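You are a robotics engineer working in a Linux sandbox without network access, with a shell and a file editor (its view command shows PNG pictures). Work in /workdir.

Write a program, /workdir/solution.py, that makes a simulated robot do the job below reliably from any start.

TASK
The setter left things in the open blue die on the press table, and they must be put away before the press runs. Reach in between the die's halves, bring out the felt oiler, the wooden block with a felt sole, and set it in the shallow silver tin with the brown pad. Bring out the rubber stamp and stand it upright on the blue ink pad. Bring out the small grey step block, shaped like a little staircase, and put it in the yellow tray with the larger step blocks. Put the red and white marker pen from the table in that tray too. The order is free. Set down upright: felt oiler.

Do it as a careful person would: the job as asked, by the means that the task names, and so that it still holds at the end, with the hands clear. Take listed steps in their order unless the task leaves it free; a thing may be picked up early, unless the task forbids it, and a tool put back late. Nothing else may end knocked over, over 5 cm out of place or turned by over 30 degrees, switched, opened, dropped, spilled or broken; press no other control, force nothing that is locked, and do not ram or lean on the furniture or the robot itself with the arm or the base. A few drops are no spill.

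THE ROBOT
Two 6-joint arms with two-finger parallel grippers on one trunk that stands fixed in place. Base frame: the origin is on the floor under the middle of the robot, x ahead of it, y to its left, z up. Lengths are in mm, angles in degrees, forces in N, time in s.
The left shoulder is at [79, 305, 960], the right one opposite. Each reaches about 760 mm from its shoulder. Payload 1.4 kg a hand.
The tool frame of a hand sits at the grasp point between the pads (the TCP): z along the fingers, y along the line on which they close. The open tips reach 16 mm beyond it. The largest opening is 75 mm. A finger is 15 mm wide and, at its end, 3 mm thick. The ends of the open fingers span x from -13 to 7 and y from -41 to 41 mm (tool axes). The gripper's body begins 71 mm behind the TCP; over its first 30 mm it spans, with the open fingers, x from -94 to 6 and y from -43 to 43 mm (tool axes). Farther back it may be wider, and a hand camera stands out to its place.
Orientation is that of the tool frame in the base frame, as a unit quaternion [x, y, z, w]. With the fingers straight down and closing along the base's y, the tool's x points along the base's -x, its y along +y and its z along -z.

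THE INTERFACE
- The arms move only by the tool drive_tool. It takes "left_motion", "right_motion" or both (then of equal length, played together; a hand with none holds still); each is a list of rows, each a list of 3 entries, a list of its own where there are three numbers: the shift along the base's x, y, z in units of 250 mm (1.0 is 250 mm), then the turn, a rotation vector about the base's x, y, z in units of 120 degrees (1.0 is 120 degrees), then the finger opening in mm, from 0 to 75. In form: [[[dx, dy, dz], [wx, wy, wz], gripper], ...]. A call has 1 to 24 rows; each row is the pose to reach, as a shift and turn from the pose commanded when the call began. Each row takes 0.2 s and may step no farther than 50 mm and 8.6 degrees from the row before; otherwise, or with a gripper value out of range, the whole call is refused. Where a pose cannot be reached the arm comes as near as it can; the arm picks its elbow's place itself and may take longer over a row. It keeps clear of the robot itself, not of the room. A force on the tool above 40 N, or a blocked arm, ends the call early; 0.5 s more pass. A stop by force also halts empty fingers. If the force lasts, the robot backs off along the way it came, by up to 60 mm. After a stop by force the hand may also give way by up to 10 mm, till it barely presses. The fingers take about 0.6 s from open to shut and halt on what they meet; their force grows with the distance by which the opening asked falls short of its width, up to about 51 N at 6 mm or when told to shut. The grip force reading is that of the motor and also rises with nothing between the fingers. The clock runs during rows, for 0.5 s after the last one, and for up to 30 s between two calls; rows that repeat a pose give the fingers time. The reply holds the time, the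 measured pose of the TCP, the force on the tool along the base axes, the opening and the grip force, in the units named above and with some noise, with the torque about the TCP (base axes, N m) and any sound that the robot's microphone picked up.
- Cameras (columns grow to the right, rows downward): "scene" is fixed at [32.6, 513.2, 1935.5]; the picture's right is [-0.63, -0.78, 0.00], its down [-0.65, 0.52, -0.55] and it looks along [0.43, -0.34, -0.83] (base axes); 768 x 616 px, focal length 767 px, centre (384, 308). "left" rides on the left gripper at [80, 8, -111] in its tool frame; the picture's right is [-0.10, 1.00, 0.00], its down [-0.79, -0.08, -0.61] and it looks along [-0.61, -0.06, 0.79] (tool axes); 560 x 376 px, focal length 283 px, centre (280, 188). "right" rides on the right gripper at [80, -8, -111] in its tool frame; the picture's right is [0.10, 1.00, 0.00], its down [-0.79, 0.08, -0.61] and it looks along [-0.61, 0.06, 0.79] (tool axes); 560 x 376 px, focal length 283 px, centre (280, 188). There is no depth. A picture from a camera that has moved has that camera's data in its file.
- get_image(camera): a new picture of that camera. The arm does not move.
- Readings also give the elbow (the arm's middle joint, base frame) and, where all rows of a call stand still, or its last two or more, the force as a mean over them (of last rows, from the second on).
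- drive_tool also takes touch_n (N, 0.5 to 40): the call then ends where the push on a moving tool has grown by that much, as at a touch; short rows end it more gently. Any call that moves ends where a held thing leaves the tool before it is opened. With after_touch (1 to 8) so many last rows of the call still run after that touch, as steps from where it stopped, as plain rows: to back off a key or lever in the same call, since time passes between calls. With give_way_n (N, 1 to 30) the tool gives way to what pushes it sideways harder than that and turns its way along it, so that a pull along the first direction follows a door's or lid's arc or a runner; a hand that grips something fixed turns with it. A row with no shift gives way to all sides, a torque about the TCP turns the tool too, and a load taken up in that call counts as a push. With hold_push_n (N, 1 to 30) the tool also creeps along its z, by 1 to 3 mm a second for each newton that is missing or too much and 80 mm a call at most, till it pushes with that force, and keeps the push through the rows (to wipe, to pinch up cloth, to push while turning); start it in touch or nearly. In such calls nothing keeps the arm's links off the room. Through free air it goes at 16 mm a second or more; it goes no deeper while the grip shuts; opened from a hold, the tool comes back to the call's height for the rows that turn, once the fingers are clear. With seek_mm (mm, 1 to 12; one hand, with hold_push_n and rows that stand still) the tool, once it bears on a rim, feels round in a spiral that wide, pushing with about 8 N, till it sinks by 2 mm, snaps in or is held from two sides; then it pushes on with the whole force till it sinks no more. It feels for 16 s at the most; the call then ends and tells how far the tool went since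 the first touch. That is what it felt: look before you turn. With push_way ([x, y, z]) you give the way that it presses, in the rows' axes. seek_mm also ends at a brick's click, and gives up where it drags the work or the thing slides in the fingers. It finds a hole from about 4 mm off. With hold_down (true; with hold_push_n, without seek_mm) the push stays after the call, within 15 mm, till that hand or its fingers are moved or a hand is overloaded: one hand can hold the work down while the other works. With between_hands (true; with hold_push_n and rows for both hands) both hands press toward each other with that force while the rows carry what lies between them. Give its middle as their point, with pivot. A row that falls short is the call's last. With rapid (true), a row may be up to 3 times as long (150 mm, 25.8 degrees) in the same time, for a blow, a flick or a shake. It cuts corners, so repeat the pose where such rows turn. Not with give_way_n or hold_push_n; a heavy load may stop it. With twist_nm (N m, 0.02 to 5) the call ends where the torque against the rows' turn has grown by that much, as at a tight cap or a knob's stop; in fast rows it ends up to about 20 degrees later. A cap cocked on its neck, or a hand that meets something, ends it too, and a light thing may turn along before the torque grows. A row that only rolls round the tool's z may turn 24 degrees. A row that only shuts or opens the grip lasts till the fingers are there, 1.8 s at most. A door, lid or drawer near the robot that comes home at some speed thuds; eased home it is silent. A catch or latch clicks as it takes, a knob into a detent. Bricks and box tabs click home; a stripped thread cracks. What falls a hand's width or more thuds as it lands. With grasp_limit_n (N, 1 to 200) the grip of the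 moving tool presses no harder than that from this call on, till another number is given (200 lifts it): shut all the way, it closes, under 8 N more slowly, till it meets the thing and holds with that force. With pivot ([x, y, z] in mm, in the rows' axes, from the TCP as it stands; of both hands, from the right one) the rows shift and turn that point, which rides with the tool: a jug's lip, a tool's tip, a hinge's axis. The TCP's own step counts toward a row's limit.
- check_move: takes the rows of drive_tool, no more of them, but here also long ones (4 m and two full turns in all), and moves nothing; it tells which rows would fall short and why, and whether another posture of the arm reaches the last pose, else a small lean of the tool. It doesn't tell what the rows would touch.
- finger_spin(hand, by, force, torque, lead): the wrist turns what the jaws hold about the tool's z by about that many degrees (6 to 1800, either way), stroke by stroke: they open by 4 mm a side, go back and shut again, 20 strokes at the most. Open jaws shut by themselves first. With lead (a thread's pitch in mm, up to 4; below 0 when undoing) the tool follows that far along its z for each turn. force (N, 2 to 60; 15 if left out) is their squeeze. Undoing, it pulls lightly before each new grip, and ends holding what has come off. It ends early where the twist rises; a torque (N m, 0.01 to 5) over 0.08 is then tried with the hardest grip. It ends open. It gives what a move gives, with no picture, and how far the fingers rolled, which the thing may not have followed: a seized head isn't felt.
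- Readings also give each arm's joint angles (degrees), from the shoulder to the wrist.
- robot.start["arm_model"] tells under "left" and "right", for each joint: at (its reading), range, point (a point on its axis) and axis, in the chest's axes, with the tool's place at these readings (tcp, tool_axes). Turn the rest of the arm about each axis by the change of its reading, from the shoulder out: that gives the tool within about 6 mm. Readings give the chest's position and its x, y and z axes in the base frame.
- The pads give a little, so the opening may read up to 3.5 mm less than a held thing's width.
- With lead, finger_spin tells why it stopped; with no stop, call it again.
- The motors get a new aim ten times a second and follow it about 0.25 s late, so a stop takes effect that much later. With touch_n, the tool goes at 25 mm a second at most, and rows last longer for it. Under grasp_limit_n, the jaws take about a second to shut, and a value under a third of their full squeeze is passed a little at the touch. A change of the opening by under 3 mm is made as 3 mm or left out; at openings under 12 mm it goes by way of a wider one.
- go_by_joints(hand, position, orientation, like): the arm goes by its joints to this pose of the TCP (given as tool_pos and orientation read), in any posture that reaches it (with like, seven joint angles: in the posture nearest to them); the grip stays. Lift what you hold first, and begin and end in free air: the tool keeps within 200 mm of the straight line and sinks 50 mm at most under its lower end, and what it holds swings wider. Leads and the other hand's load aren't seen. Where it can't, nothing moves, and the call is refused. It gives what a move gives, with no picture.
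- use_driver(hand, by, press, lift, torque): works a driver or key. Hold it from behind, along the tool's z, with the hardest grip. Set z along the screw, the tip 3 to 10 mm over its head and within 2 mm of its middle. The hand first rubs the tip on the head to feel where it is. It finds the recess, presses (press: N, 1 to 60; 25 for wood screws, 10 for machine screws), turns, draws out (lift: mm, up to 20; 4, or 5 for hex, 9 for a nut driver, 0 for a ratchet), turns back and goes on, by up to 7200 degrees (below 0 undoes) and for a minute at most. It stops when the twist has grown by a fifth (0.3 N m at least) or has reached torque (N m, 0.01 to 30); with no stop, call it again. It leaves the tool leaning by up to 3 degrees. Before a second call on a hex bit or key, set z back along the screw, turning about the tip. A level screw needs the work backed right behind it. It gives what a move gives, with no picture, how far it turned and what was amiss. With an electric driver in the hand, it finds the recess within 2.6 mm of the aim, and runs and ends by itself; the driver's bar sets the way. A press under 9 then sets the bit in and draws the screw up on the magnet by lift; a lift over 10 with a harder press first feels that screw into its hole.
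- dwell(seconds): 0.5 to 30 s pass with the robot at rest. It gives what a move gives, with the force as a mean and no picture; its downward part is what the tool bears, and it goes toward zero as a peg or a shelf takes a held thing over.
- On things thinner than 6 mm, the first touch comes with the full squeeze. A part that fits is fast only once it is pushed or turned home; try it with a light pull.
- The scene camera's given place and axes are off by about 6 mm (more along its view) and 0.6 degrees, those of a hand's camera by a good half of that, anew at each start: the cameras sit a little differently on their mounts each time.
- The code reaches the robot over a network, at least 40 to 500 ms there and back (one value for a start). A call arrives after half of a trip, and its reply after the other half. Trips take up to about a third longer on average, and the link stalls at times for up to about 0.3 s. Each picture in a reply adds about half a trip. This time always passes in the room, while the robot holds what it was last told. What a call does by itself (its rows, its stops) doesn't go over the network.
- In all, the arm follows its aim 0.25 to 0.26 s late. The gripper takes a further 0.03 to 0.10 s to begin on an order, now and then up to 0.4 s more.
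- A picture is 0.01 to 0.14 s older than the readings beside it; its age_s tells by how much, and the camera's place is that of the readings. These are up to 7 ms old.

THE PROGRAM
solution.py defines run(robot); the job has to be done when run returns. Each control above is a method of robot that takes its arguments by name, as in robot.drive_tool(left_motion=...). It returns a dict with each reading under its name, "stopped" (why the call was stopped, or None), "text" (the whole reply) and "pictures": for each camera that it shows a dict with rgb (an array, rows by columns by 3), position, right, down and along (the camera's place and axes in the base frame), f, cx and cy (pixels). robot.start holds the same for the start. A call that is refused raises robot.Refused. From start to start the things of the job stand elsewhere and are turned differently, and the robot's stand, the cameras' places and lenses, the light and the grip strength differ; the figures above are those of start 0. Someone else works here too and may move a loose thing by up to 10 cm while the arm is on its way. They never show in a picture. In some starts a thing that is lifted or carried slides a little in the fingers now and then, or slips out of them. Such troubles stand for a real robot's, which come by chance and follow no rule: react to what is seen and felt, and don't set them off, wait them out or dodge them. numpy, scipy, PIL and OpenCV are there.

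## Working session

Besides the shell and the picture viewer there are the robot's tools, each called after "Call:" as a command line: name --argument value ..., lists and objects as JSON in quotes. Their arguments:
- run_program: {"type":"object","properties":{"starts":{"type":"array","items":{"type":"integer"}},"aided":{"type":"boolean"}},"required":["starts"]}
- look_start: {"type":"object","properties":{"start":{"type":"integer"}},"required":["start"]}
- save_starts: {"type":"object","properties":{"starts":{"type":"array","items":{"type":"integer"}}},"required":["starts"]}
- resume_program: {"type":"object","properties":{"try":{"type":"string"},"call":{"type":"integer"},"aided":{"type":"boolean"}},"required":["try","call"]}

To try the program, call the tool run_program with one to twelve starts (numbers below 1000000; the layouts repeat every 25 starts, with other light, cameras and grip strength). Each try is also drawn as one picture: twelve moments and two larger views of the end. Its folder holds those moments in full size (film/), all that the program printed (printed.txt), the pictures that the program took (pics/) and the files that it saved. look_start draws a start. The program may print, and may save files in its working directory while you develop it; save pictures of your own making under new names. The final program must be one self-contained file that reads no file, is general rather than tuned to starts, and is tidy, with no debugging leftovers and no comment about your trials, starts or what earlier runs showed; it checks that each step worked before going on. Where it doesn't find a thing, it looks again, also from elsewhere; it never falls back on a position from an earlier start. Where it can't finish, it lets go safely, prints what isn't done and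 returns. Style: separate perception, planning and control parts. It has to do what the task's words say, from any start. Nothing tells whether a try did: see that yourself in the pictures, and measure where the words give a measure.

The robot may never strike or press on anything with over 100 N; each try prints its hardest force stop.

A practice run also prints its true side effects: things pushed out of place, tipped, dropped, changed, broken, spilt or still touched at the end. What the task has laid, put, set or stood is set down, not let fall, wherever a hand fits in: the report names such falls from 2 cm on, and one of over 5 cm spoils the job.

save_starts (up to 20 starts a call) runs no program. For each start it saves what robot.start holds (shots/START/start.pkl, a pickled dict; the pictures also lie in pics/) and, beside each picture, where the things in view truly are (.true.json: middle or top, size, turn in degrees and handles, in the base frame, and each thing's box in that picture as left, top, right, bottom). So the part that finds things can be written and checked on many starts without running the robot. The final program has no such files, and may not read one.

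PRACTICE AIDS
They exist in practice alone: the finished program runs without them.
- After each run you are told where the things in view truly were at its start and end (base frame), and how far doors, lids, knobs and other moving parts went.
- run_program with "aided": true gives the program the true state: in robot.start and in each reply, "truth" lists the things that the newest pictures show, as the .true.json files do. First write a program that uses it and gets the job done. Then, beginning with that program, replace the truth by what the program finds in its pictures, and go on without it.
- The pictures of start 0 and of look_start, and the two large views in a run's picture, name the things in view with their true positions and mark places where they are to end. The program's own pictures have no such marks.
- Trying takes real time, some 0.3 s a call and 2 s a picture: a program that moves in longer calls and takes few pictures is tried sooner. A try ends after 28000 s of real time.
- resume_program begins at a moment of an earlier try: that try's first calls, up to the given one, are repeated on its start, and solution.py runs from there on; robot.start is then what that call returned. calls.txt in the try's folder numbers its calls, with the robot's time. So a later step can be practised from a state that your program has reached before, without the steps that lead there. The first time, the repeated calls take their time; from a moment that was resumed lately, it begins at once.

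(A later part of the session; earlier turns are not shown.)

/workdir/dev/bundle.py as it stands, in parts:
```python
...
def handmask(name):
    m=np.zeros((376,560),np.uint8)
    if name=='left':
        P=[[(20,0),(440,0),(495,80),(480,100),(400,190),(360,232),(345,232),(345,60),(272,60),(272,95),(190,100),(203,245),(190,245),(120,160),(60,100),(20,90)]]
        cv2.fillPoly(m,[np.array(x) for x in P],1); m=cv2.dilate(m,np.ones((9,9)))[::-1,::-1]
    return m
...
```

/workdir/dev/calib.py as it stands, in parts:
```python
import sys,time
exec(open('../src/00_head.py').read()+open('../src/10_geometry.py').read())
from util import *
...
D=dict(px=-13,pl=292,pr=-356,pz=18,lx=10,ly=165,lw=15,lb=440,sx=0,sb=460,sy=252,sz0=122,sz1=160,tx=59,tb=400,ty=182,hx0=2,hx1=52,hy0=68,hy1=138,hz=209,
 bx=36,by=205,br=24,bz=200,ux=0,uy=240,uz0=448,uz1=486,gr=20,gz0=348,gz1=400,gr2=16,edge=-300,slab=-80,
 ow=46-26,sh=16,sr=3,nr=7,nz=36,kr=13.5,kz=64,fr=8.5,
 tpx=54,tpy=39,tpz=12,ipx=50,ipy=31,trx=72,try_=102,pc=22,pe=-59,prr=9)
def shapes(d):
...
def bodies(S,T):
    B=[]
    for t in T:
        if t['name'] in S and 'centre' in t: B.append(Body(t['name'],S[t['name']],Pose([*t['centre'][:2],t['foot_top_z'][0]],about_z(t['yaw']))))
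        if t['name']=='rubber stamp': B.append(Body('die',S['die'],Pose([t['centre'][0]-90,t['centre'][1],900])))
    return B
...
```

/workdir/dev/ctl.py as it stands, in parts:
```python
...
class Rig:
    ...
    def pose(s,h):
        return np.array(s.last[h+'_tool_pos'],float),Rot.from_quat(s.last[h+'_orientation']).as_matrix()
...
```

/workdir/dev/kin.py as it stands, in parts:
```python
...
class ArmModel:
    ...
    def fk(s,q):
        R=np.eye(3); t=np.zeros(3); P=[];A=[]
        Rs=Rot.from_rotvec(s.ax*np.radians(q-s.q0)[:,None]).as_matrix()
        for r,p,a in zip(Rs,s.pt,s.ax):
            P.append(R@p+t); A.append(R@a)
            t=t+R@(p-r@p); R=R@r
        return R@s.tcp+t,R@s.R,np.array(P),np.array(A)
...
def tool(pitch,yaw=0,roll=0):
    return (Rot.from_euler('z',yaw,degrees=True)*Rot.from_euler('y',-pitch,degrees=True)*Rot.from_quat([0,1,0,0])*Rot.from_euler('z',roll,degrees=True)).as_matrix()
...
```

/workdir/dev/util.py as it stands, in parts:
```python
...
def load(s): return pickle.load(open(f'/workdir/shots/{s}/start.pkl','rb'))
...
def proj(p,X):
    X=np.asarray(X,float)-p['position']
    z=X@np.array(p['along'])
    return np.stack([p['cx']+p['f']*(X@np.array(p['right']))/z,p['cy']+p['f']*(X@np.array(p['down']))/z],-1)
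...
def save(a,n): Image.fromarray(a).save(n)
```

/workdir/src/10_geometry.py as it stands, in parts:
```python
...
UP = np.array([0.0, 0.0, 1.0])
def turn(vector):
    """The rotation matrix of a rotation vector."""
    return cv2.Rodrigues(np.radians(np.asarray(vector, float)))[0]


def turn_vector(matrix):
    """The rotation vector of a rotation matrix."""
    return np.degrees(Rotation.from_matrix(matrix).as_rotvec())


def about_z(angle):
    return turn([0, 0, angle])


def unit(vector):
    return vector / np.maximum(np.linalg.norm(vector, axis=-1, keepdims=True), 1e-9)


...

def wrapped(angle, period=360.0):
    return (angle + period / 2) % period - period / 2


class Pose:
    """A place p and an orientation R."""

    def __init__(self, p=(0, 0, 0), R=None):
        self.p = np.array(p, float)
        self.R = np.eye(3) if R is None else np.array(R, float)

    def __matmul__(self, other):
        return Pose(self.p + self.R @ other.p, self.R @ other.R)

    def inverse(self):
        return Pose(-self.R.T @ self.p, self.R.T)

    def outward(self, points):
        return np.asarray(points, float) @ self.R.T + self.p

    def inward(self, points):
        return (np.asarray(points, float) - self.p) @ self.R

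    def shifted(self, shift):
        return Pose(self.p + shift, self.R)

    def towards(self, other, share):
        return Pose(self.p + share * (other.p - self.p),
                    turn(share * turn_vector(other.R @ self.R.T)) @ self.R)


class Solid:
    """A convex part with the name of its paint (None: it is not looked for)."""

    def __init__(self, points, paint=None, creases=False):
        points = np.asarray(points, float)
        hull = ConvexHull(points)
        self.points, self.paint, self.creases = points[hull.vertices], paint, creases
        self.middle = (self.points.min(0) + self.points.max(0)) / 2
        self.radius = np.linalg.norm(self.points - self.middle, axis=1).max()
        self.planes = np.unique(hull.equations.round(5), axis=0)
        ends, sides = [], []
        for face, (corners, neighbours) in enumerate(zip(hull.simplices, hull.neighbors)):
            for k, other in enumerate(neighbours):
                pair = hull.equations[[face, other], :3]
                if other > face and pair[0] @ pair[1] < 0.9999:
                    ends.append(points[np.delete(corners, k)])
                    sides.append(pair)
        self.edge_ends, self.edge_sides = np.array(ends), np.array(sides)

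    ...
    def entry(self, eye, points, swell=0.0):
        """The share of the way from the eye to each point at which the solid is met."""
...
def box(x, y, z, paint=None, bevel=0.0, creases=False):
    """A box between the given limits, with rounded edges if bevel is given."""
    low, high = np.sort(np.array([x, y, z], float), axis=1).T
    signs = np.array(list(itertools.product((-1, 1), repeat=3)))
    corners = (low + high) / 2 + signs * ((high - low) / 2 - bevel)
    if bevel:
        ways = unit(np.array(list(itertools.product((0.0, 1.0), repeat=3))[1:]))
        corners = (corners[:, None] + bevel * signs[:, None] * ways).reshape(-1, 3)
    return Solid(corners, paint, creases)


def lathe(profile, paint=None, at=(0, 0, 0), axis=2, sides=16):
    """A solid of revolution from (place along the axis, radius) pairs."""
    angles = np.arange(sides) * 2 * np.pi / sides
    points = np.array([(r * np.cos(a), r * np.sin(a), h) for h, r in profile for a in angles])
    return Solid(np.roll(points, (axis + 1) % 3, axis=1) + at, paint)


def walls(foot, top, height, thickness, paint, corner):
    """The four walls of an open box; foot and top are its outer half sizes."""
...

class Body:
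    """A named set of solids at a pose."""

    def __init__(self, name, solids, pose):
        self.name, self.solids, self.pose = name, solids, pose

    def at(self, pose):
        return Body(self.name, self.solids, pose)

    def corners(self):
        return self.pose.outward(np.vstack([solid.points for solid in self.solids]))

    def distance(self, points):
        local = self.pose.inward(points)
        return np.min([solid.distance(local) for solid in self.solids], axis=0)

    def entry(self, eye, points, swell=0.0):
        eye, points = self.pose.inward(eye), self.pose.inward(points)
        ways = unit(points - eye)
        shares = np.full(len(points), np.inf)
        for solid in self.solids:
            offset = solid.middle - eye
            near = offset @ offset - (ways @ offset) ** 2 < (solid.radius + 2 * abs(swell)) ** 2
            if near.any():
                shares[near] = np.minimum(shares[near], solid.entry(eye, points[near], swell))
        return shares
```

View /workdir/dev/a.png

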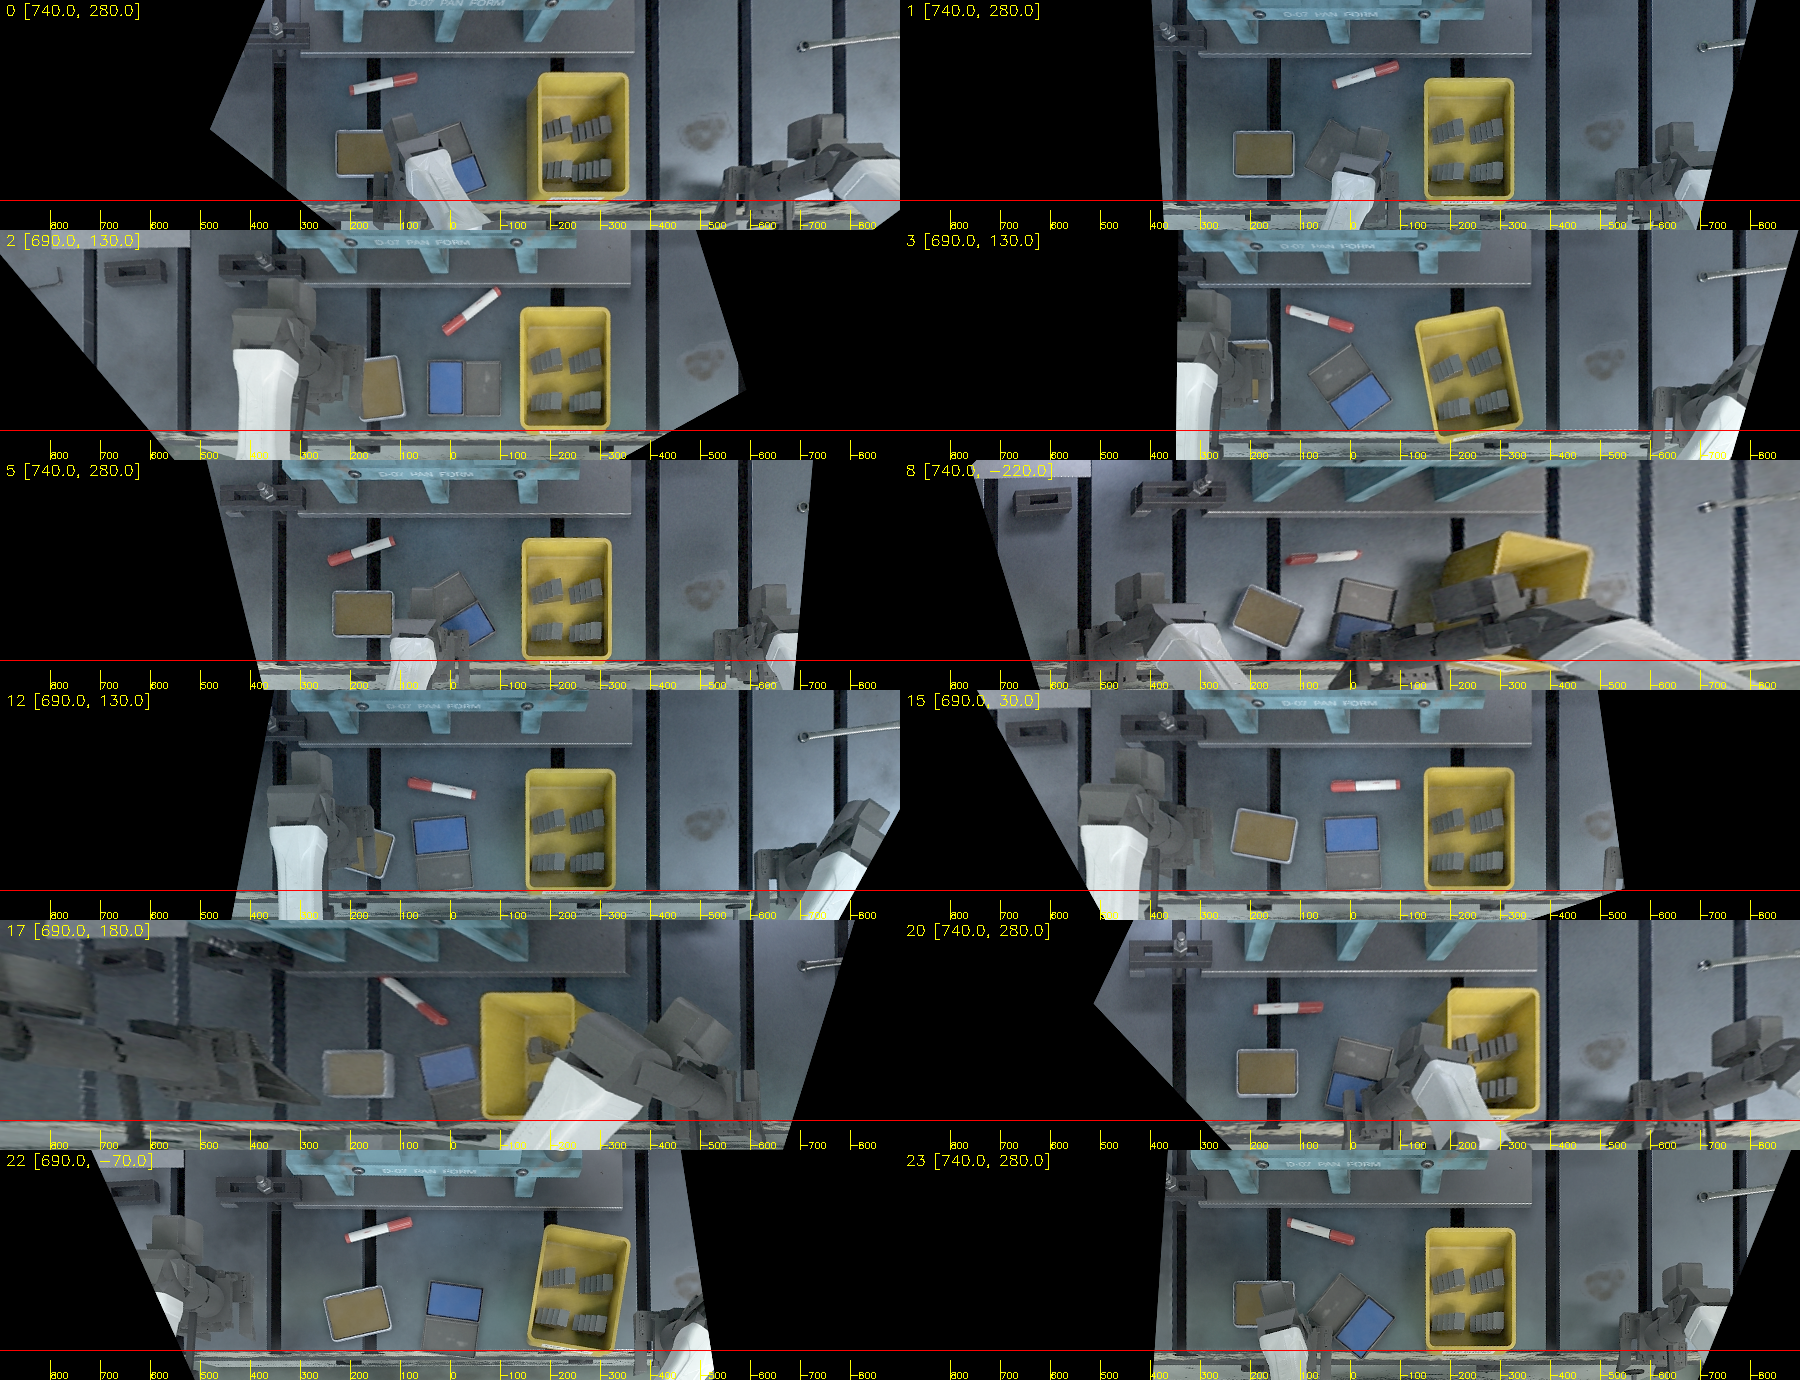

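```bash
cd /workdir/dev; cat > t.py <<'E'
from bundle import *
d=load(2); p=dict(d['pictures']['left']); R=Rotation.from_quat(d['left_orientation']).as_matrix()
p['position']=np.array([80,8.2,-111.]); 
for k in('right','down','along'): p[k]=np.array(p[k])@R
print(np.round(np.c_[p['right'],p['down'],p['along']]*1000))
def on(u,v,ax,c):
    r=ray(p,u,v); return p['position']+r*(c-p['position'][ax])/r[ax]
# shift so that the tips are symmetric
from scipy.optimize import least_squares
def res(x):
    q=dict(p); q['position']=p['position']+x
    return np.r_[(proj(q,[[6,-38.5,16],[6,38.5,16]])-[[215,166.5],[361,154.5]]).ravel(),x*.02]
x=least_squares(res,np.zeros(3)).x; print(x); p['position']=p['position']+x
for n,u,v in[('far0',219.5,178),('far1',218.5,338),('nearbase',153.5,301),('nb2',177,337)]: print(n,on(u,v,1,-37.5))
for n,u,v in[('far0',358,167),('far1',374.5,294),('nearbase',433,290)]: print(n,on(u,v,1,37.5))
for u,v in[(153.5,301),(94.5,304),(185,202),(108,283),(385,182),(468,249),(495,287),(512,303),(300,301),(433,290)]: print(u,v,on(u,v,0,6),on(u,v,0,3))
E
python t.py
python - <<'E'
import sys; sys.path.insert(0,'/workdir/dev')
from kin import *; import pickle; from util import *
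np.set_printoptions(precision=1,suppress=True)
d=load(25); M=ArmModel(d['arm_model']['left'],np.array(d['chest position']))
L=pickle.load(open('/workdir/runs/008_start25/log.pkl','rb'))
for i,(t,r) in enumerate(L[:34]):
    if 'left_tool_pos' in r:
        q=np.array(r['left_joint angles'])[M.k]; p,R,_,_=M.fk(q); Q=Rot.from_quat(r['left_orientation']).as_matrix()
        c=L[i+1][1].get('pictures',{}).get('left')
        print(t,p-r['left_tool_pos'],np.degrees(Rot.from_matrix(R@Q.T).as_rotvec()), (np.array(c['position'])-r['left_tool_pos'])@Q if c else '', np.array(c['along'])@Q*100 if c else '',r['left_contact_force'])
E
```

```text
[[ -98. -787. -609.]
 [ 995.  -78.  -60.]
 [  -0. -612.  791.]]
[ 5.8 -4.   0.4]
far0 [ -0.9 -37.5  15. ]
far1 [-46.3 -37.5 -49.2]
nearbase [ 17.3 -37.5 -68. ]
nb2 [ -3.2 -37.5 -68.3]
far0 [-1.8 37.5 16. ]
far1 [-42.6  37.5 -33.6]
nearbase [ 15.7  37.5 -68.3]
153.5 301 [  6.  -44.4 -61. ] [  3.  -46.2 -59.1]
94.5 304 [  6.  -64.2 -60.9] [  3.  -66.8 -59. ]
185 202 [  6.  -47.3 -12. ] [  3.  -49.3  -8.3]
108 283 [  6.  -63.5 -53.2] [  3. -66. -51.]
385 182 [ 6.  43.6 -8.7] [ 3.  45.1 -4.8]
468 249 [  6.   59.4 -48.3] [  3.   61.5 -46. ]
495 287 [  6.   59.8 -62.6] [  3.   61.9 -60.8]
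512 303 [  6.   61.4 -67.7] [  3.   63.5 -66.1]
300 301 [  6.    2.4 -63.7] [  3.    2.4 -61.9]
433 290 [  6.   42.1 -62.5] [  3.   43.6 -60.7]
up [ 0.1 -0.   0. ] [ 0.  -0.1  0. ]   [-1.5, -0.4, -2.4]
up [-0.1  0.1 -0.1] [0.  0.1 0. ]   [-0.5, -0.1, -2.5]
tin [-0.   0.1 -0.3] [-0.  0.  0.] [  79.8    8.5 -110.7] [-60.7  -6.   79.2] [-6.4, -2.9, -2.7]
tin [ 0.1  0.2 -0.2] [ 0.  -0.   0.1] [  79.6    8.3 -110.8] [-60.7  -5.9  79.2] [-6.2, -2.6, -1.5]
pad [-0.2 -0.1 -0. ] [-0.  0.  0.] [  80.     8.4 -111.1] [-60.8  -6.   79.2] [4.3, 0.3, 0.6]
pad [ 0.2 -0.   0.1] [ 0.1 -0.1 -0. ] [  79.4    8.3 -111.1] [-60.8  -6.   79.2] [4.9, -0.7, 0.7]
via [-0.5 -0.1 -0.2] [ 0. -0.  0.] [  80.1    8.4 -110.5] [-60.8  -5.9  79.1] [-1.0, 0.7, -2.1]
tray [-0.   0.1 -0.1] [-0.  -0.1  0. ] [  80.     8.6 -110.6] [-60.8  -6.2  79.1] [-7.1, 2.6, -6.0]
tray [-0.   0.3 -0.3] [0.  0.  0.1] [  79.9    8.7 -110.6] [-60.8  -6.1  79.1] [-11.7, 5.8, -7.8]
pen [-0.1 -0.1 -0.1] [-0.1 -0.1 -0.1] [  79.8    8.8 -110.4] [-61.   -6.1  79.1] [-10.9, -3.1, -6.7]
die [ 0.   0.2 -0.1] [ 0.1 -0.   0.1] [  80.     8.5 -110.5] [-60.7  -6.   79.3] [4.5, 0.9, 4.5]
die [-0.4 -0.1 -0.5] [-0.1  0.1  0. ] [  80.     8.6 -110.4] [-60.7  -6.   79.2] [1.1, 0.5, 2.4]
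die [ 0.2  0.6 -0.3] [ 0.  -0.1  0.1] [  80.3    8.8 -110.3] [-60.8  -6.   79.1] [1.0, 1.4, -0.1]
die [-0.3 -0.2  0. ] [-0.   0.  -0.2] [  80.     8.9 -110. ] [-60.8  -6.2  79.2] [1.6, -1.7, 1.9]
die [-0.1  0.2 -0.7] [-0.   0.1 -0.1] [  79.9    8.8 -110.2] [-60.7  -6.3  79.2] [4.8, -0.7, 2.7]
die [-0.3  0.2  0.1] [0.1 0.  0.1] [  83.8    8.7 -109.5] [-59.5  -5.6  80.2] [-3.7, -1.1, -3.0]
die [-0.1 -0.  -0.1] [-0.  -0.1  0.1] [  81.6    8.7 -109.4] [-60.3  -6.1  79.6] [-1.5, 1.3, -1.9]
hand [ 0. -0. -1.] [ 0.   0.3 -0.1] [  80.     8.8 -110.2] [-60.5  -6.1  79.4] [3.0, -1.8, 1.7]
```

```bash
cd /workdir/dev; cat > t.py <<'E'
from bundle import *
P=pickle.load(open('P.pkl','rb')); D.update(json.load(open('D.json'))); S=shapes(D)
out={}
for pi,p in enumerate(P):
    if pi in(45,46): continue
    B=bodies(S,p['T']); H,W=p['rgb'].shape[:2]
    u,v=np.meshgrid(np.arange(1,W,3)+.5,np.arange(1,H,3)+.5); sh=u.shape
    d=np.array(p['along'])+((u.ravel()-p['cx'])/p['f'])[:,None]*p['right']+((v.ravel()-p['cy'])/p['f'])[:,None]*p['down']
    best=np.full(len(d),np.inf); lab=np.zeros(len(d),int); names=[None]
    for b in B:
        for s in b.solids:
            t=Body('',[s],b.pose).entry(p['position'],p['position']+d*3000); n=(b.name[:5]+':'+str(s.paint))
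            if n not in names: names.append(n)
            lab[t<best]=names.index(n); best=np.minimum(best,t)
    lab=lab.reshape(sh); a=np.log(cv2.GaussianBlur(p['rgb'].astype(np.float32),(0,0),1)[1::3,1::3]+8)
    if p['name']=='left': lab[handmask('left')[1::3,1::3]>0]=0
    for i,n in enumerate(names):
        if n is None or 'None' in n: continue
        m=cv2.erode((lab==i).astype(np.uint8),np.ones((2,2)))>0
        if m.sum()>3: out.setdefault(n,[]).append((pi,a[m]))
    out.setdefault('all',[]).append((pi,a.reshape(-1,3)))
im=np.full((1000,1500,3),255,np.uint8)
def ch(a): return np.stack([(a[...,0]-a[...,1])/2**.5,(a[...,0]+a[...,1]-2*a[...,2])/6**.5],-1)
for g in np.arange(-1.5,1.6,.25):
    cv2.line(im,(int(600+g*600),0),(int(600+g*600),1000),(220,220,220)); cv2.line(im,(0,int(650-g*450)),(1500,int(650-g*450)),(220,220,220)); cv2.putText(im,str(g),(int(600+g*600),990),0,.4,(0,0,0)); cv2.putText(im,str(g),(0,int(650-g*450)),0,.4,(0,0,0))
rng=np.random.default_rng(1)
for k,(n,L) in enumerate(out.items()):
    col=tuple(int(c) for c in rng.integers(0,220,3)); cv2.putText(im,n,(1300,20+k*20),0,.6,col,2)
    M=np.array([np.median(a,0) for pi,a in L]); c=ch(M); print(n,len(L),'chroma*100',np.percentile(c*100,[10,50,90],axis=0).T.ravel(),'bright',np.exp(np.percentile(M.mean(1),[10,50,90])),'within',np.median([np.std(ch(a),0)*100 for pi,a in L],0))
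    for (pi,_),x in zip(L,c): cv2.circle(im,(int(600+x[0]*600),int(650-x[1]*450)),4,col,-1 if pi<38 else 1)
save(im,'a.png')
E
python t.py
```

```text
felt :felt 45 chroma*100 [-3.6 -0.5  2.9  8.1 12.7 19.6] bright [ 65.   87.4 107.2] within [0.8 3.2]
felt :wood 45 chroma*100 [ 5.1  9.7 12.3 19.8 26.5 32.3] bright [ 84.7  98.4 113.7] within [1.2 3.4]
rubbe:wood 45 chroma*100 [ 7.3 14.3 17.1 17.5 35.3 41.1] bright [ 96.4 110.4 127.3] within [ 4.9 11.5]
die:dark 50 chroma*100 [-14.4 -10.2  -7.2 -19.2 -12.6  -7.2] bright [52.  62.1 71.1] within [ 6.  18.3]
die:teal 49 chroma*100 [-33.7 -29.8 -25.7 -33.4 -28.7 -20.8] bright [ 83.3  95.  108. ] within [7.6 8.5]
die:steel 48 chroma*100 [-13.   -8.4  -5.5 -17.6 -13.3  -8.5] bright [ 62.9  72.8 100.6] within [7.  7.5]
small:grey 45 chroma*100 [-10.7  -6.9  -4.8 -16.6 -12.   -8.8] bright [ 54.1  73.8 104.7] within [1.2 1.6]
parts:yellow 44 chroma*100 [ 4.2  9.7 13.  41.9 85.1 96.5] bright [ 53.   80.9 103.3] within [ 4.  28.4]
marke:red 44 chroma*100 [49.3 58.3 62.7 23.9 31.2 38.1] bright [54.9 69.4 85.5] within [8.8 6.6]
marke:white 42 chroma*100 [-8.2 -4.7 -1.7 -8.9 -4.3 -0.6] bright [136.4 170.1 208.6] within [1.9 1.3]
ink p:blue 41 chroma*100 [-37.7 -30.9 -12.1 -71.6 -62.4 -16.2] bright [48.3 71.8 88.1] within [3.5 4.3]
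oil p:silver 37 chroma*100 [-10.3  -7.   -4.1 -17.2 -11.1  -2.6] bright [ 49.8  68.9 106.8] within [2.4 4.8]
oil p:brown 43 chroma*100 [-3.7  5.9  9.6  1.3 32.3 39.8] bright [48.7 63.  75.1] within [2.2 7.7]
large:grey 42 chroma*100 [-9.5 -5.4 -0.9 -5.1  0.7  6.9] bright [49.8 56.9 66.8] within [ 5.2 16.8]
all 52 chroma*100 [-14.9 -10.9  -7.9 -14.5  -8.5  -1.4] bright [56.7 66.6 73.8] within [10.1 22.8]
```

View /workdir/dev/a.png

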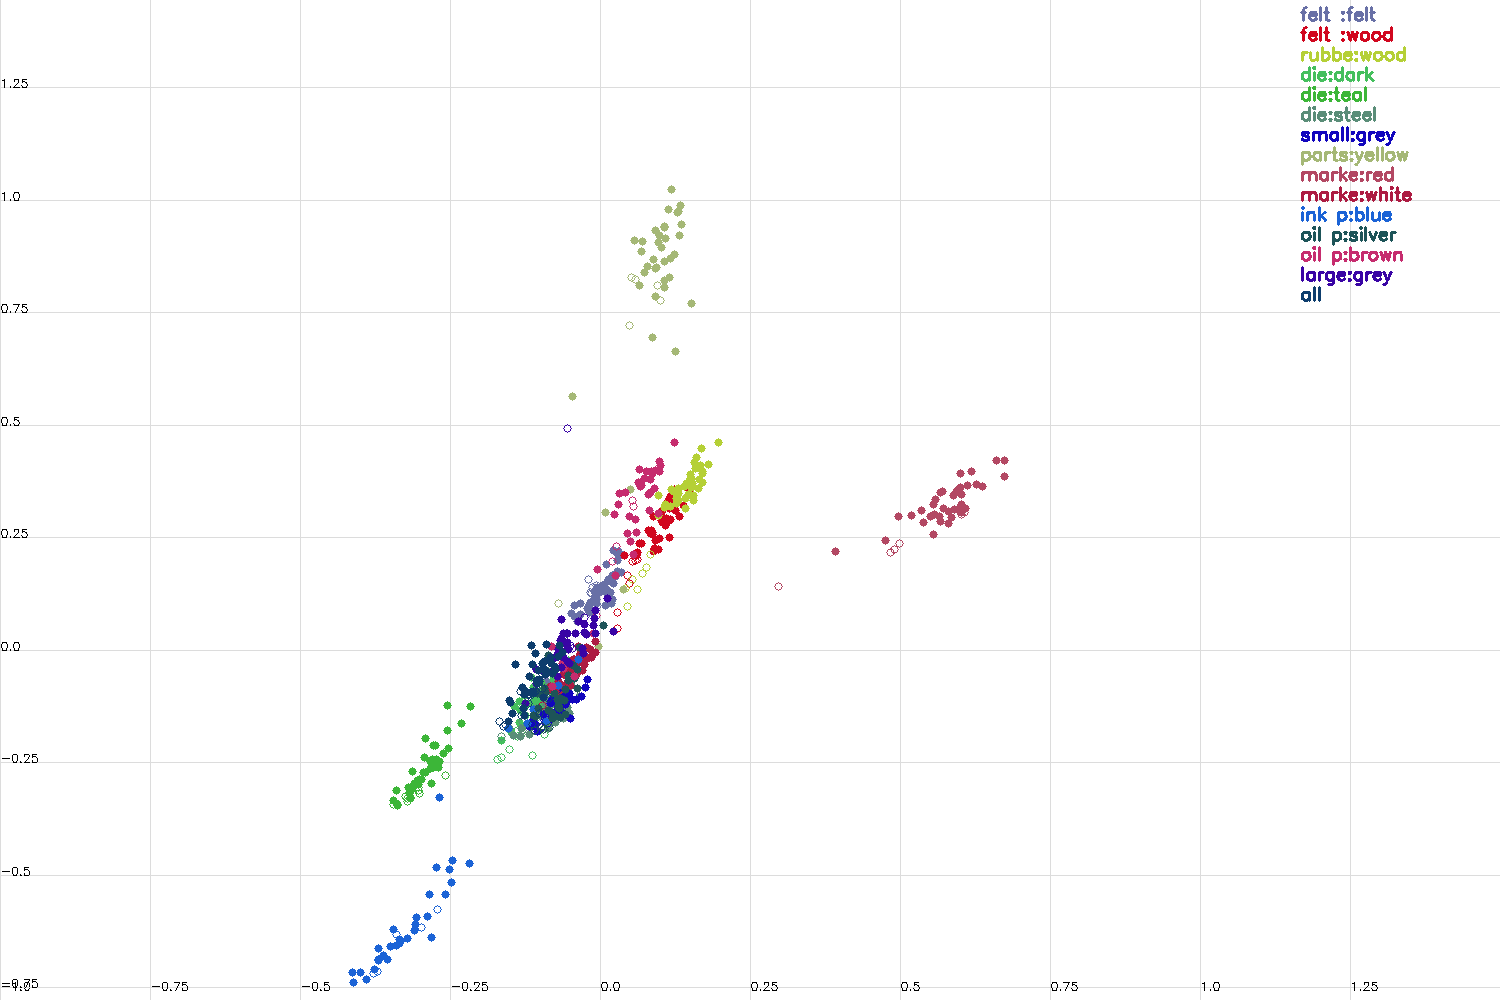

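```bash
cd /workdir/src; python - <<'E'
s=open('10_geometry.py').read()
s=s[:s.index('class Body:')]
s=s.replace('''def about_z(angle):''','''def turns(axis, angles):
    """The rotation matrices for many angles about one axis."""
    cross = np.cross(np.eye(3), axis)
    angles = np.radians(angles)[..., None, None]
    return np.eye(3) + np.sin(angles) * cross + (1 - np.cos(angles)) * (cross @ cross)


def angle_about(axis, start, end):
    """The turn about the axis that brings the direction start to end."""
    flat = (start * end).sum(-1) - (start @ axis) * (end @ axis)
    return np.degrees(np.arctan2(np.cross(start, end) @ axis, flat))


def rotated(matrices, vectors):
    return (matrices @ vectors[..., None])[..., 0]


def about_z(angle):''')
s=s.replace('''def about_z(angle):
    return turn([0, 0, angle])
''','''def about_z(angle):
    return turns(UP, angle)
''')
s=s.replace('''def wrapped(angle, period=360.0):
    return (angle + period / 2) % period - period / 2
''','''def wrapped(angle, period=360.0):
    return (angle + period / 2) % period - period / 2


def ramp(value, low, high):
    return np.clip((value - low) / (high - low), 0, 1)


def grid(*axes):
    """All combinations of the given values, one in each row."""
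    return np.stack(np.meshgrid(*axes, indexing="ij"), -1).reshape(-1, len(axes)).astype(float)
''')
a=s.index('class Pose:'); b=s.index('class Solid:')
s=s[:a]+'''class Pose:
    """A place p and an orientation R, or whole arrays of them."""

    def __init__(self, p=(0, 0, 0), R=np.eye(3)):
        p, R = np.asarray(p, float), np.asarray(R, float)
        many = np.broadcast_shapes(p.shape[:-1], R.shape[:-2])
        self.p, self.R = np.broadcast_to(p, many + (3,)), np.broadcast_to(R, many + (3, 3))

    @staticmethod
    def joined(poses):
        return Pose(np.vstack([pose.p.reshape(-1, 3) for pose in poses]),
                    np.vstack([pose.R.reshape(-1, 3, 3) for pose in poses]))

    def __len__(self):
        return len(self.p)

    def __getitem__(self, index):
        return Pose(self.p[index], self.R[index])

    def __matmul__(self, other):
        return Pose(self.p + rotated(self.R, other.p), self.R @ other.R)

    def inverse(self):
        back = self.R.swapaxes(-1, -2)
        return Pose(-rotated(back, self.p), back)

    def outward(self, points):
        points = np.asarray(points, float)
        if points.ndim == 1:
            return rotated(self.R, points) + self.p
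        return points @ self.R.swapaxes(-1, -2) + self.p[..., None, :]

    def inward(self, points):
        return (np.asarray(points, float) - self.p) @ self.R

    def shifted(self, shift):
        return Pose(self.p + shift, self.R)

    def offset(self, other):
        """The shift and the turn that lead from this pose to the other."""
        return other.p - self.p, turn_vector(other.R @ self.R.T)


'''+s[b:]
s=s.replace('''    signs = np.array(list(itertools.product((-1, 1), repeat=3)))
''','''    signs = grid((-1, 1), (-1, 1), (-1, 1))
''').replace("unit(np.array(list(itertools.product((0.0, 1.0), repeat=3))[1:]))","unit(grid((0, 1), (0, 1), (0, 1))[1:])")
s+='''class Shape:
    """A rigid set of solids, with points spread along the edges of the painted ones."""

    def __init__(self, name, solids, spacing=2.0):
        self.name, self.solids = name, solids
        self.corners = np.vstack([solid.points for solid in solids])
        self.middle = (self.corners.min(0) + self.corners.max(0)) / 2
        self.radius = np.linalg.norm(self.corners - self.middle, axis=1).max()
        marks = []
        for solid in (solid for solid in solids if solid.paint):
            for (start, end), sides in zip(solid.edge_ends, solid.edge_sides):
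                count = max(1, round(np.linalg.norm(end - start) / spacing))
                marks += [(start + (k + 0.5) / count * (end - start), unit(end - start), sides,
                           solid.middle, solid.paint, solid.creases) for k in range(count)]
        if marks:
            (self.points, self.tangents, self.sides,
             self.cores, self.paints, self.creases) = map(np.array, zip(*marks))


class Body:
    """A shape at a pose."""

    def __init__(self, shape, pose):
        self.shape, self.pose = shape, pose

    @property
    def middle(self):
        return self.pose.outward(self.shape.middle)

    @property
    def corners(self):
        return self.pose.outward(self.shape.corners)

    def distance(self, points, beyond=60.0):
        """How far each point is from the body, up to the given limit."""
        points = self.pose.inward(points)
        gaps = np.full(len(points), beyond)
        low, high = points.min(0) - beyond, points.max(0) + beyond
        for solid in self.shape.solids:
            if (solid.low < high).all() and (solid.high > low).all():
                gaps = np.minimum(gaps, solid.distance(points))
        return gaps

    def entry(self, eye, points, swell=0.0):
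        """The share of the way from the eye to each point at which the body is met."""
        eye, points = self.pose.inward(eye), self.pose.inward(points)
        ways = unit(points - eye)
        shares = np.full(len(points), np.inf)
        for solid in self.shape.solids:
            offset = solid.middle - eye
            near = offset @ offset - (ways @ offset) ** 2 < (solid.radius + 2 * abs(swell)) ** 2
            if near.any():
                shares[near] = np.minimum(shares[near], solid.entry(eye, points[near], swell))
        return shares

'''
s=s.replace('''        self.middle = (self.points.min(0) + self.points.max(0)) / 2
        self.radius = np.linalg.norm(self.points - self.middle, axis=1).max()
        self.planes''','''        self.low, self.high = points.min(0), points.max(0)
        self.middle = (self.low + self.high) / 2
        self.radius = np.linalg.norm(self.points - self.middle, axis=1).max()
        self.planes''')
open('10_geometry.py','w').write(s)
E
cat > 20_models.py <<'E'

# ----------------------------------------------------------------------------
# Models: the shapes of the press, the loose things and the hand
# ----------------------------------------------------------------------------

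TABLE_HEIGHT = 900.0
TABLE_EDGE = -303.0
DIE_HEIGHT = 210.0
SLOTS = (-780, -592, -404, -214, 152, 340, 528, 716)
SLOT_WIDTH = 28.0


def press_shape():
    """The press; its origin is on the table, under the front face of the die."""
    solids = [
        box((TABLE_EDGE, 700), (-1100, 1100), (-74, 0), "plain", creases=True),
        box((TABLE_EDGE - 25, 700), (-1100, 1100), (-600, -74)),
        box((-12, 480), (-360, 300), (0, 20)),
        box((5, 455), (-178, 210), (20, 120)),
        box((0, 460), (-250, 250), (120, 159), "teal", creases=True),
        box((55, 404), (-183, 183), (159, DIE_HEIGHT), "plain", creases=True),
        box((108, 360), (-138, 138), (386, 448)),
        box((0, 460), (-250, 250), (448, 486), "teal", creases=True),
        box((-72, 600), (-600, 600), (486, 1000)),
        box((-5, 60), (280, 465), (0, 75)),
    ]
    solids += [box((TABLE_EDGE + 2, -15), (y - SLOT_WIDTH / 2, y + SLOT_WIDTH / 2), (-1, 0.2),
                   "black") for y in SLOTS]
    for side in (-1, 1):
        solids += [
            box((5, 56), (side * 67, side * 140), (159, 208.3), "teal", creases=True),
            lathe([(159, 26), (198, 26), (210, 17)], "plain", (35, side * 207, 0)),
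            lathe([(349, 16.4), (400, 16.4), (448, 14)], "plain", (35, side * 207, 0)),
            box((81, 92), (side * 143, side * 153), (210, 220)),
        ]
    return Shape("press", solids, spacing=4.0)


def stairs(length, height):
    tread, rise = length / 6, height / 5
    return [box((k * tread - length / 2, length / 2), (-16, 16), (k * rise, (k + 1) * rise),
                "grey", creases=True) for k in range(5)]


def pinches(point, axis, step=5.0):
    """Tool poses at a point that close along the axis, from all the way round."""
    axis = unit(np.array(axis, float))
    ahead = unit(np.cross(axis, np.cross(-UP, axis)))
    first = np.array([np.c_[np.cross(way, ahead), way, ahead] for way in (axis, -axis)])
    return Pose.joined([Pose(point, turns(axis, np.arange(0, 360, step)) @ R) for R in first])


class Kind(Shape):
    """A loose thing: its shape, the ways it can lie and the ways it can be gripped.

    key is the paint that gives it away; soles are the directions that can point
    down, each with the turn after which the thing looks the same again.
    """

    def __init__(self, name, solids, key, soles, grips=(), squeeze=40.0):
        super().__init__(name, solids)
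        self.key, self.squeeze = key, squeeze
        self.rests = [(self.resting_on(sole), period) for sole, period in soles]
        if grips:
            self.grips = Pose.joined([poses for poses, _ in grips])
            self.widths = np.concatenate([[width] * len(poses) for poses, width in grips])

    def resting_on(self, sole):
        """The pose in which the thing lies on the origin with that direction down."""
        sole = unit(np.array(sole, float))
        axis = unit(np.cross(sole, -UP)) if abs(sole[2]) < 1 else np.array([1.0, 0, 0])
        R = turns(axis, np.degrees(np.arccos(-sole[2])))
        return Pose([*-(R @ self.middle)[:2], -(self.corners @ R[2]).min()], R)


DOWN = (0, 0, -1)
PRESS = press_shape()
OILER = Kind(
    "felt oiler",
    [box((-30, 30), (-22.5, 22.5), (0, 18.3), "tan", 3),
     box((-30, 30), (-22.5, 22.5), (18.3, 46), "tan", 4)],
    "tan", [(DOWN, 180), ((0, 1, 0), 360), ((1, 0, 0), 360), ((0, 0, 1), 180)],
    [(pinches((0, 0, 30), (1, 0, 0)), 60), (pinches((0, 0, 30), (0, 1, 0)), 45)])
STAMP = Kind(
    "rubber stamp",
    [box((-29, 29), (-14, 14), (0, 4)),
     box((-31, 31), (-16, 16), (4, 16), "tan", 2),
     lathe([(16, 8.4), (35, 7.4)], "tan"),
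     lathe([(35, 7.4), (55, 15), (62, 16.3), (68, 15), (74, 10.5), (78, 3)], "tan")],
    "tan", [(DOWN, 180), ((0, 1, 0), 360), ((1, 0, 0.31), 360)],
    [(pinches((0, 0, 58), about_z(angle)[0]), 32) for angle in range(0, 180, 15)])
BLOCK = Kind(
    "small step block", stairs(51, 34), "busy",
    [(DOWN, 360), ((0, 1, 0), 360), ((0, -1, 0), 360), ((1, 0, 0), 360), ((-0.8, 0, 1), 360)],
    [(pinches((8.5, 0, 22), (1, 0, 0)), 34), (pinches((8, 0, 18), (0, 1, 0)), 32)])
PEN = Kind(
    "marker pen",
    [lathe([(20, 10), (64, 10), (67.5, 8)], "red", (0, 0, 9), axis=0),
     lathe([(-60, 9), (20, 9)], "white", (0, 0, 9), axis=0),
     lathe([(-67.5, 8.5), (-60, 8.5)], "red", (0, 0, 9), axis=0)],
    "red", [(DOWN, 360)],
    [(pinches((0, 0, 9), turns(np.array([1.0, 0, 0]), lean)[1]) @ Pose((0, 0, -8)), 18)
     for lean in range(-25, 26, 5)], squeeze=30.0)
TIN = Kind(
    "oil tin",
    [box((-56.4, 56.4), (-40.8, 40.8), (0, 10.5), "tan"),
     *walls((60, 45), (60, 45), (0, 16), 2, "plain", 8)],
    "tan", [(DOWN, 180)])
INK_PAD = Kind(
    "ink pad",
    [box((-48, 48), (-29, 29), (13, 14), "blue"),
     box((-55, 55), (-36, 36), (0, 13), "plain"),
     box((-55, 55), (37, 108), (0, 9), "plain")],
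    "blue", [(DOWN, 360)])
TRAY = Kind(
    "yellow tray",
    [box((-76, 76), (-106, 106), (0, 4)),
     *walls((77, 107), (80, 110), (0, 75), 4, "yellow", 10)],
    "yellow", [(DOWN, 180)])
LARGE_BLOCK = Kind("large step block", stairs(60, 40), "grey", [(DOWN, 360)])

E
cat > 30_kinematics.py <<'E'

# ----------------------------------------------------------------------------
# Kinematics of one arm
# ----------------------------------------------------------------------------

JOINTS = [0, 1, 3, 4, 5, 6]


class Linkage:
    """An arm with an upright first joint, three parallel ones and a two-joint wrist."""

    def __init__(self, model, chest):
        self.zero = np.array(model["at"])[JOINTS]
        self.low, self.high = np.array(model["range"])[JOINTS].T
        self.points = chest.outward(np.array(model["point"])[JOINTS])
        self.axes = unit(np.array(model["axis"])[JOINTS] @ chest.R.T)
        tool_axes = Rotation.from_matrix(np.array(model["tool_axes"]).T).as_matrix()
        self.tool = chest @ Pose(model["tcp"], tool_axes)
        self.wrist = self.points[4] + self.axes[4] * ((self.points[5] - self.points[4]) @ self.axes[4])

    def links(self, joints):
        """How each link has moved from where it is at the model's readings."""
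        motions, motion = [], Pose()
        for k, (point, axis) in enumerate(zip(self.points, self.axes)):
            R = turns(axis, joints[..., k] - self.zero[k])
            motion = motion @ Pose(point - R @ point, R)
            motions.append(motion)
        return motions

    def forward(self, joints):
        return self.links(joints)[-1] @ self.tool

    def twists(self, joints, point):
        """The shift of a point of the tool, and its turn, for a degree of each joint."""
        links = self.links(joints)
        axes = np.array([link.R @ axis for link, axis in zip(links, self.axes)])
        origins = np.array([link.outward(origin) for link, origin in zip(links, self.points)])
        return np.c_[np.radians(np.cross(axes, point - origins)), axes]

    def inverse(self, poses):
        """The joint angles for tool poses, elbow up; NaN where they are out of reach."""
        base, shoulder, elbow, knuckle = self.points[:4]
        upright, hinge, _, _, swing, roll = self.axes
        motion = poses @ self.tool.inverse()
        wrist = motion.outward(self.wrist) - base
        first = angle_about(upright, self.wrist - base, wrist)
        undo = turns(upright, -first)
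        R, wrist = undo @ motion.R, rotated(undo, wrist) + base

        along, across = hinge @ roll, hinge @ np.cross(swing, roll)
        aside = (R @ roll) @ hinge / np.hypot(along, across)
        fifth = np.degrees(np.arcsin(aside.clip(-1, 1)) * np.sign(across) - np.arctan(along / across))
        pitch = angle_about(hinge, turns(swing, fifth) @ roll, R @ roll)
        sixth = angle_about(roll, hinge @ R, turns(swing, -fifth) @ hinge)

        span = wrist - turns(hinge, pitch) @ (self.wrist - knuckle) - shoulder
        upper, fore = elbow - shoulder, knuckle - elbow
        cosine = ((span ** 2).sum(-1) - upper @ upper - fore @ fore) / (
            2 * np.linalg.norm(upper) * np.linalg.norm(fore))
        bend = np.degrees(np.arccos(np.where(np.abs(cosine) < 1, cosine, np.nan)))
        third = bend - angle_about(hinge, upper, fore)
        second = angle_about(hinge, upper + turns(hinge, third) @ fore, span)
        change = np.stack([first, second, third, pitch - second - third, fifth, sixth], -1)
        middle = (self.low + self.high) / 2
        return middle + wrapped(self.zero + change - middle)

E
cd ../dev; cat > lib.py <<'E'
import glob as _g
for _f in sorted(_g.glob('/workdir/src/[0-9]*.py')): exec(compile(open(_f).read(),_f,'exec'))
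import sys,time,pickle,json,glob,os
from util import load,truth,starts,loadpic,crop,save
np.set_printoptions(precision=1,suppress=True,linewidth=200,legacy='1.25')
E
python - <<'E'
from lib import *
d=load(0)
for h in('left','right'):
    L=Linkage(d['arm_model'][h],Pose(d['chest position']))
    q=np.random.default_rng(0).uniform([-80,-40,20,-80,20,-110],[80,80,150,80,160,110],(5000,6))
    t=time.time(); P=L.forward(q); t1=time.time(); Q=L.inverse(P); print(t1-t,time.time()-t1,np.nanpercentile(np.abs(Q-q),[50,90],axis=0), np.nanpercentile(np.abs(L.forward(Q).p-P.p),[50,90,99]))
    print(L.inverse(L.forward(q[0])),q[0])
E
```

```text
0.028225183486938477 0.02890491485595703 [[0. 0. 0. 0. 0. 0.]
 [0. 0. 0. 0. 0. 0.]] [0. 0. 0.]
[-158.1   -8.    25.1   42.5   46.1  -89.2] [ 21.9  -7.6  25.3 -77.4 133.9  90.8]
0.025380373001098633 0.021497726440429688 [[0. 0. 0. 0. 0. 0.]
 [0. 0. 0. 0. 0. 0.]] [0.  0.  0.1]
[-158.1   -8.    25.1   42.6   46.1  -89.2] [ 21.9  -7.6  25.3 -77.4 133.9  90.8]
```

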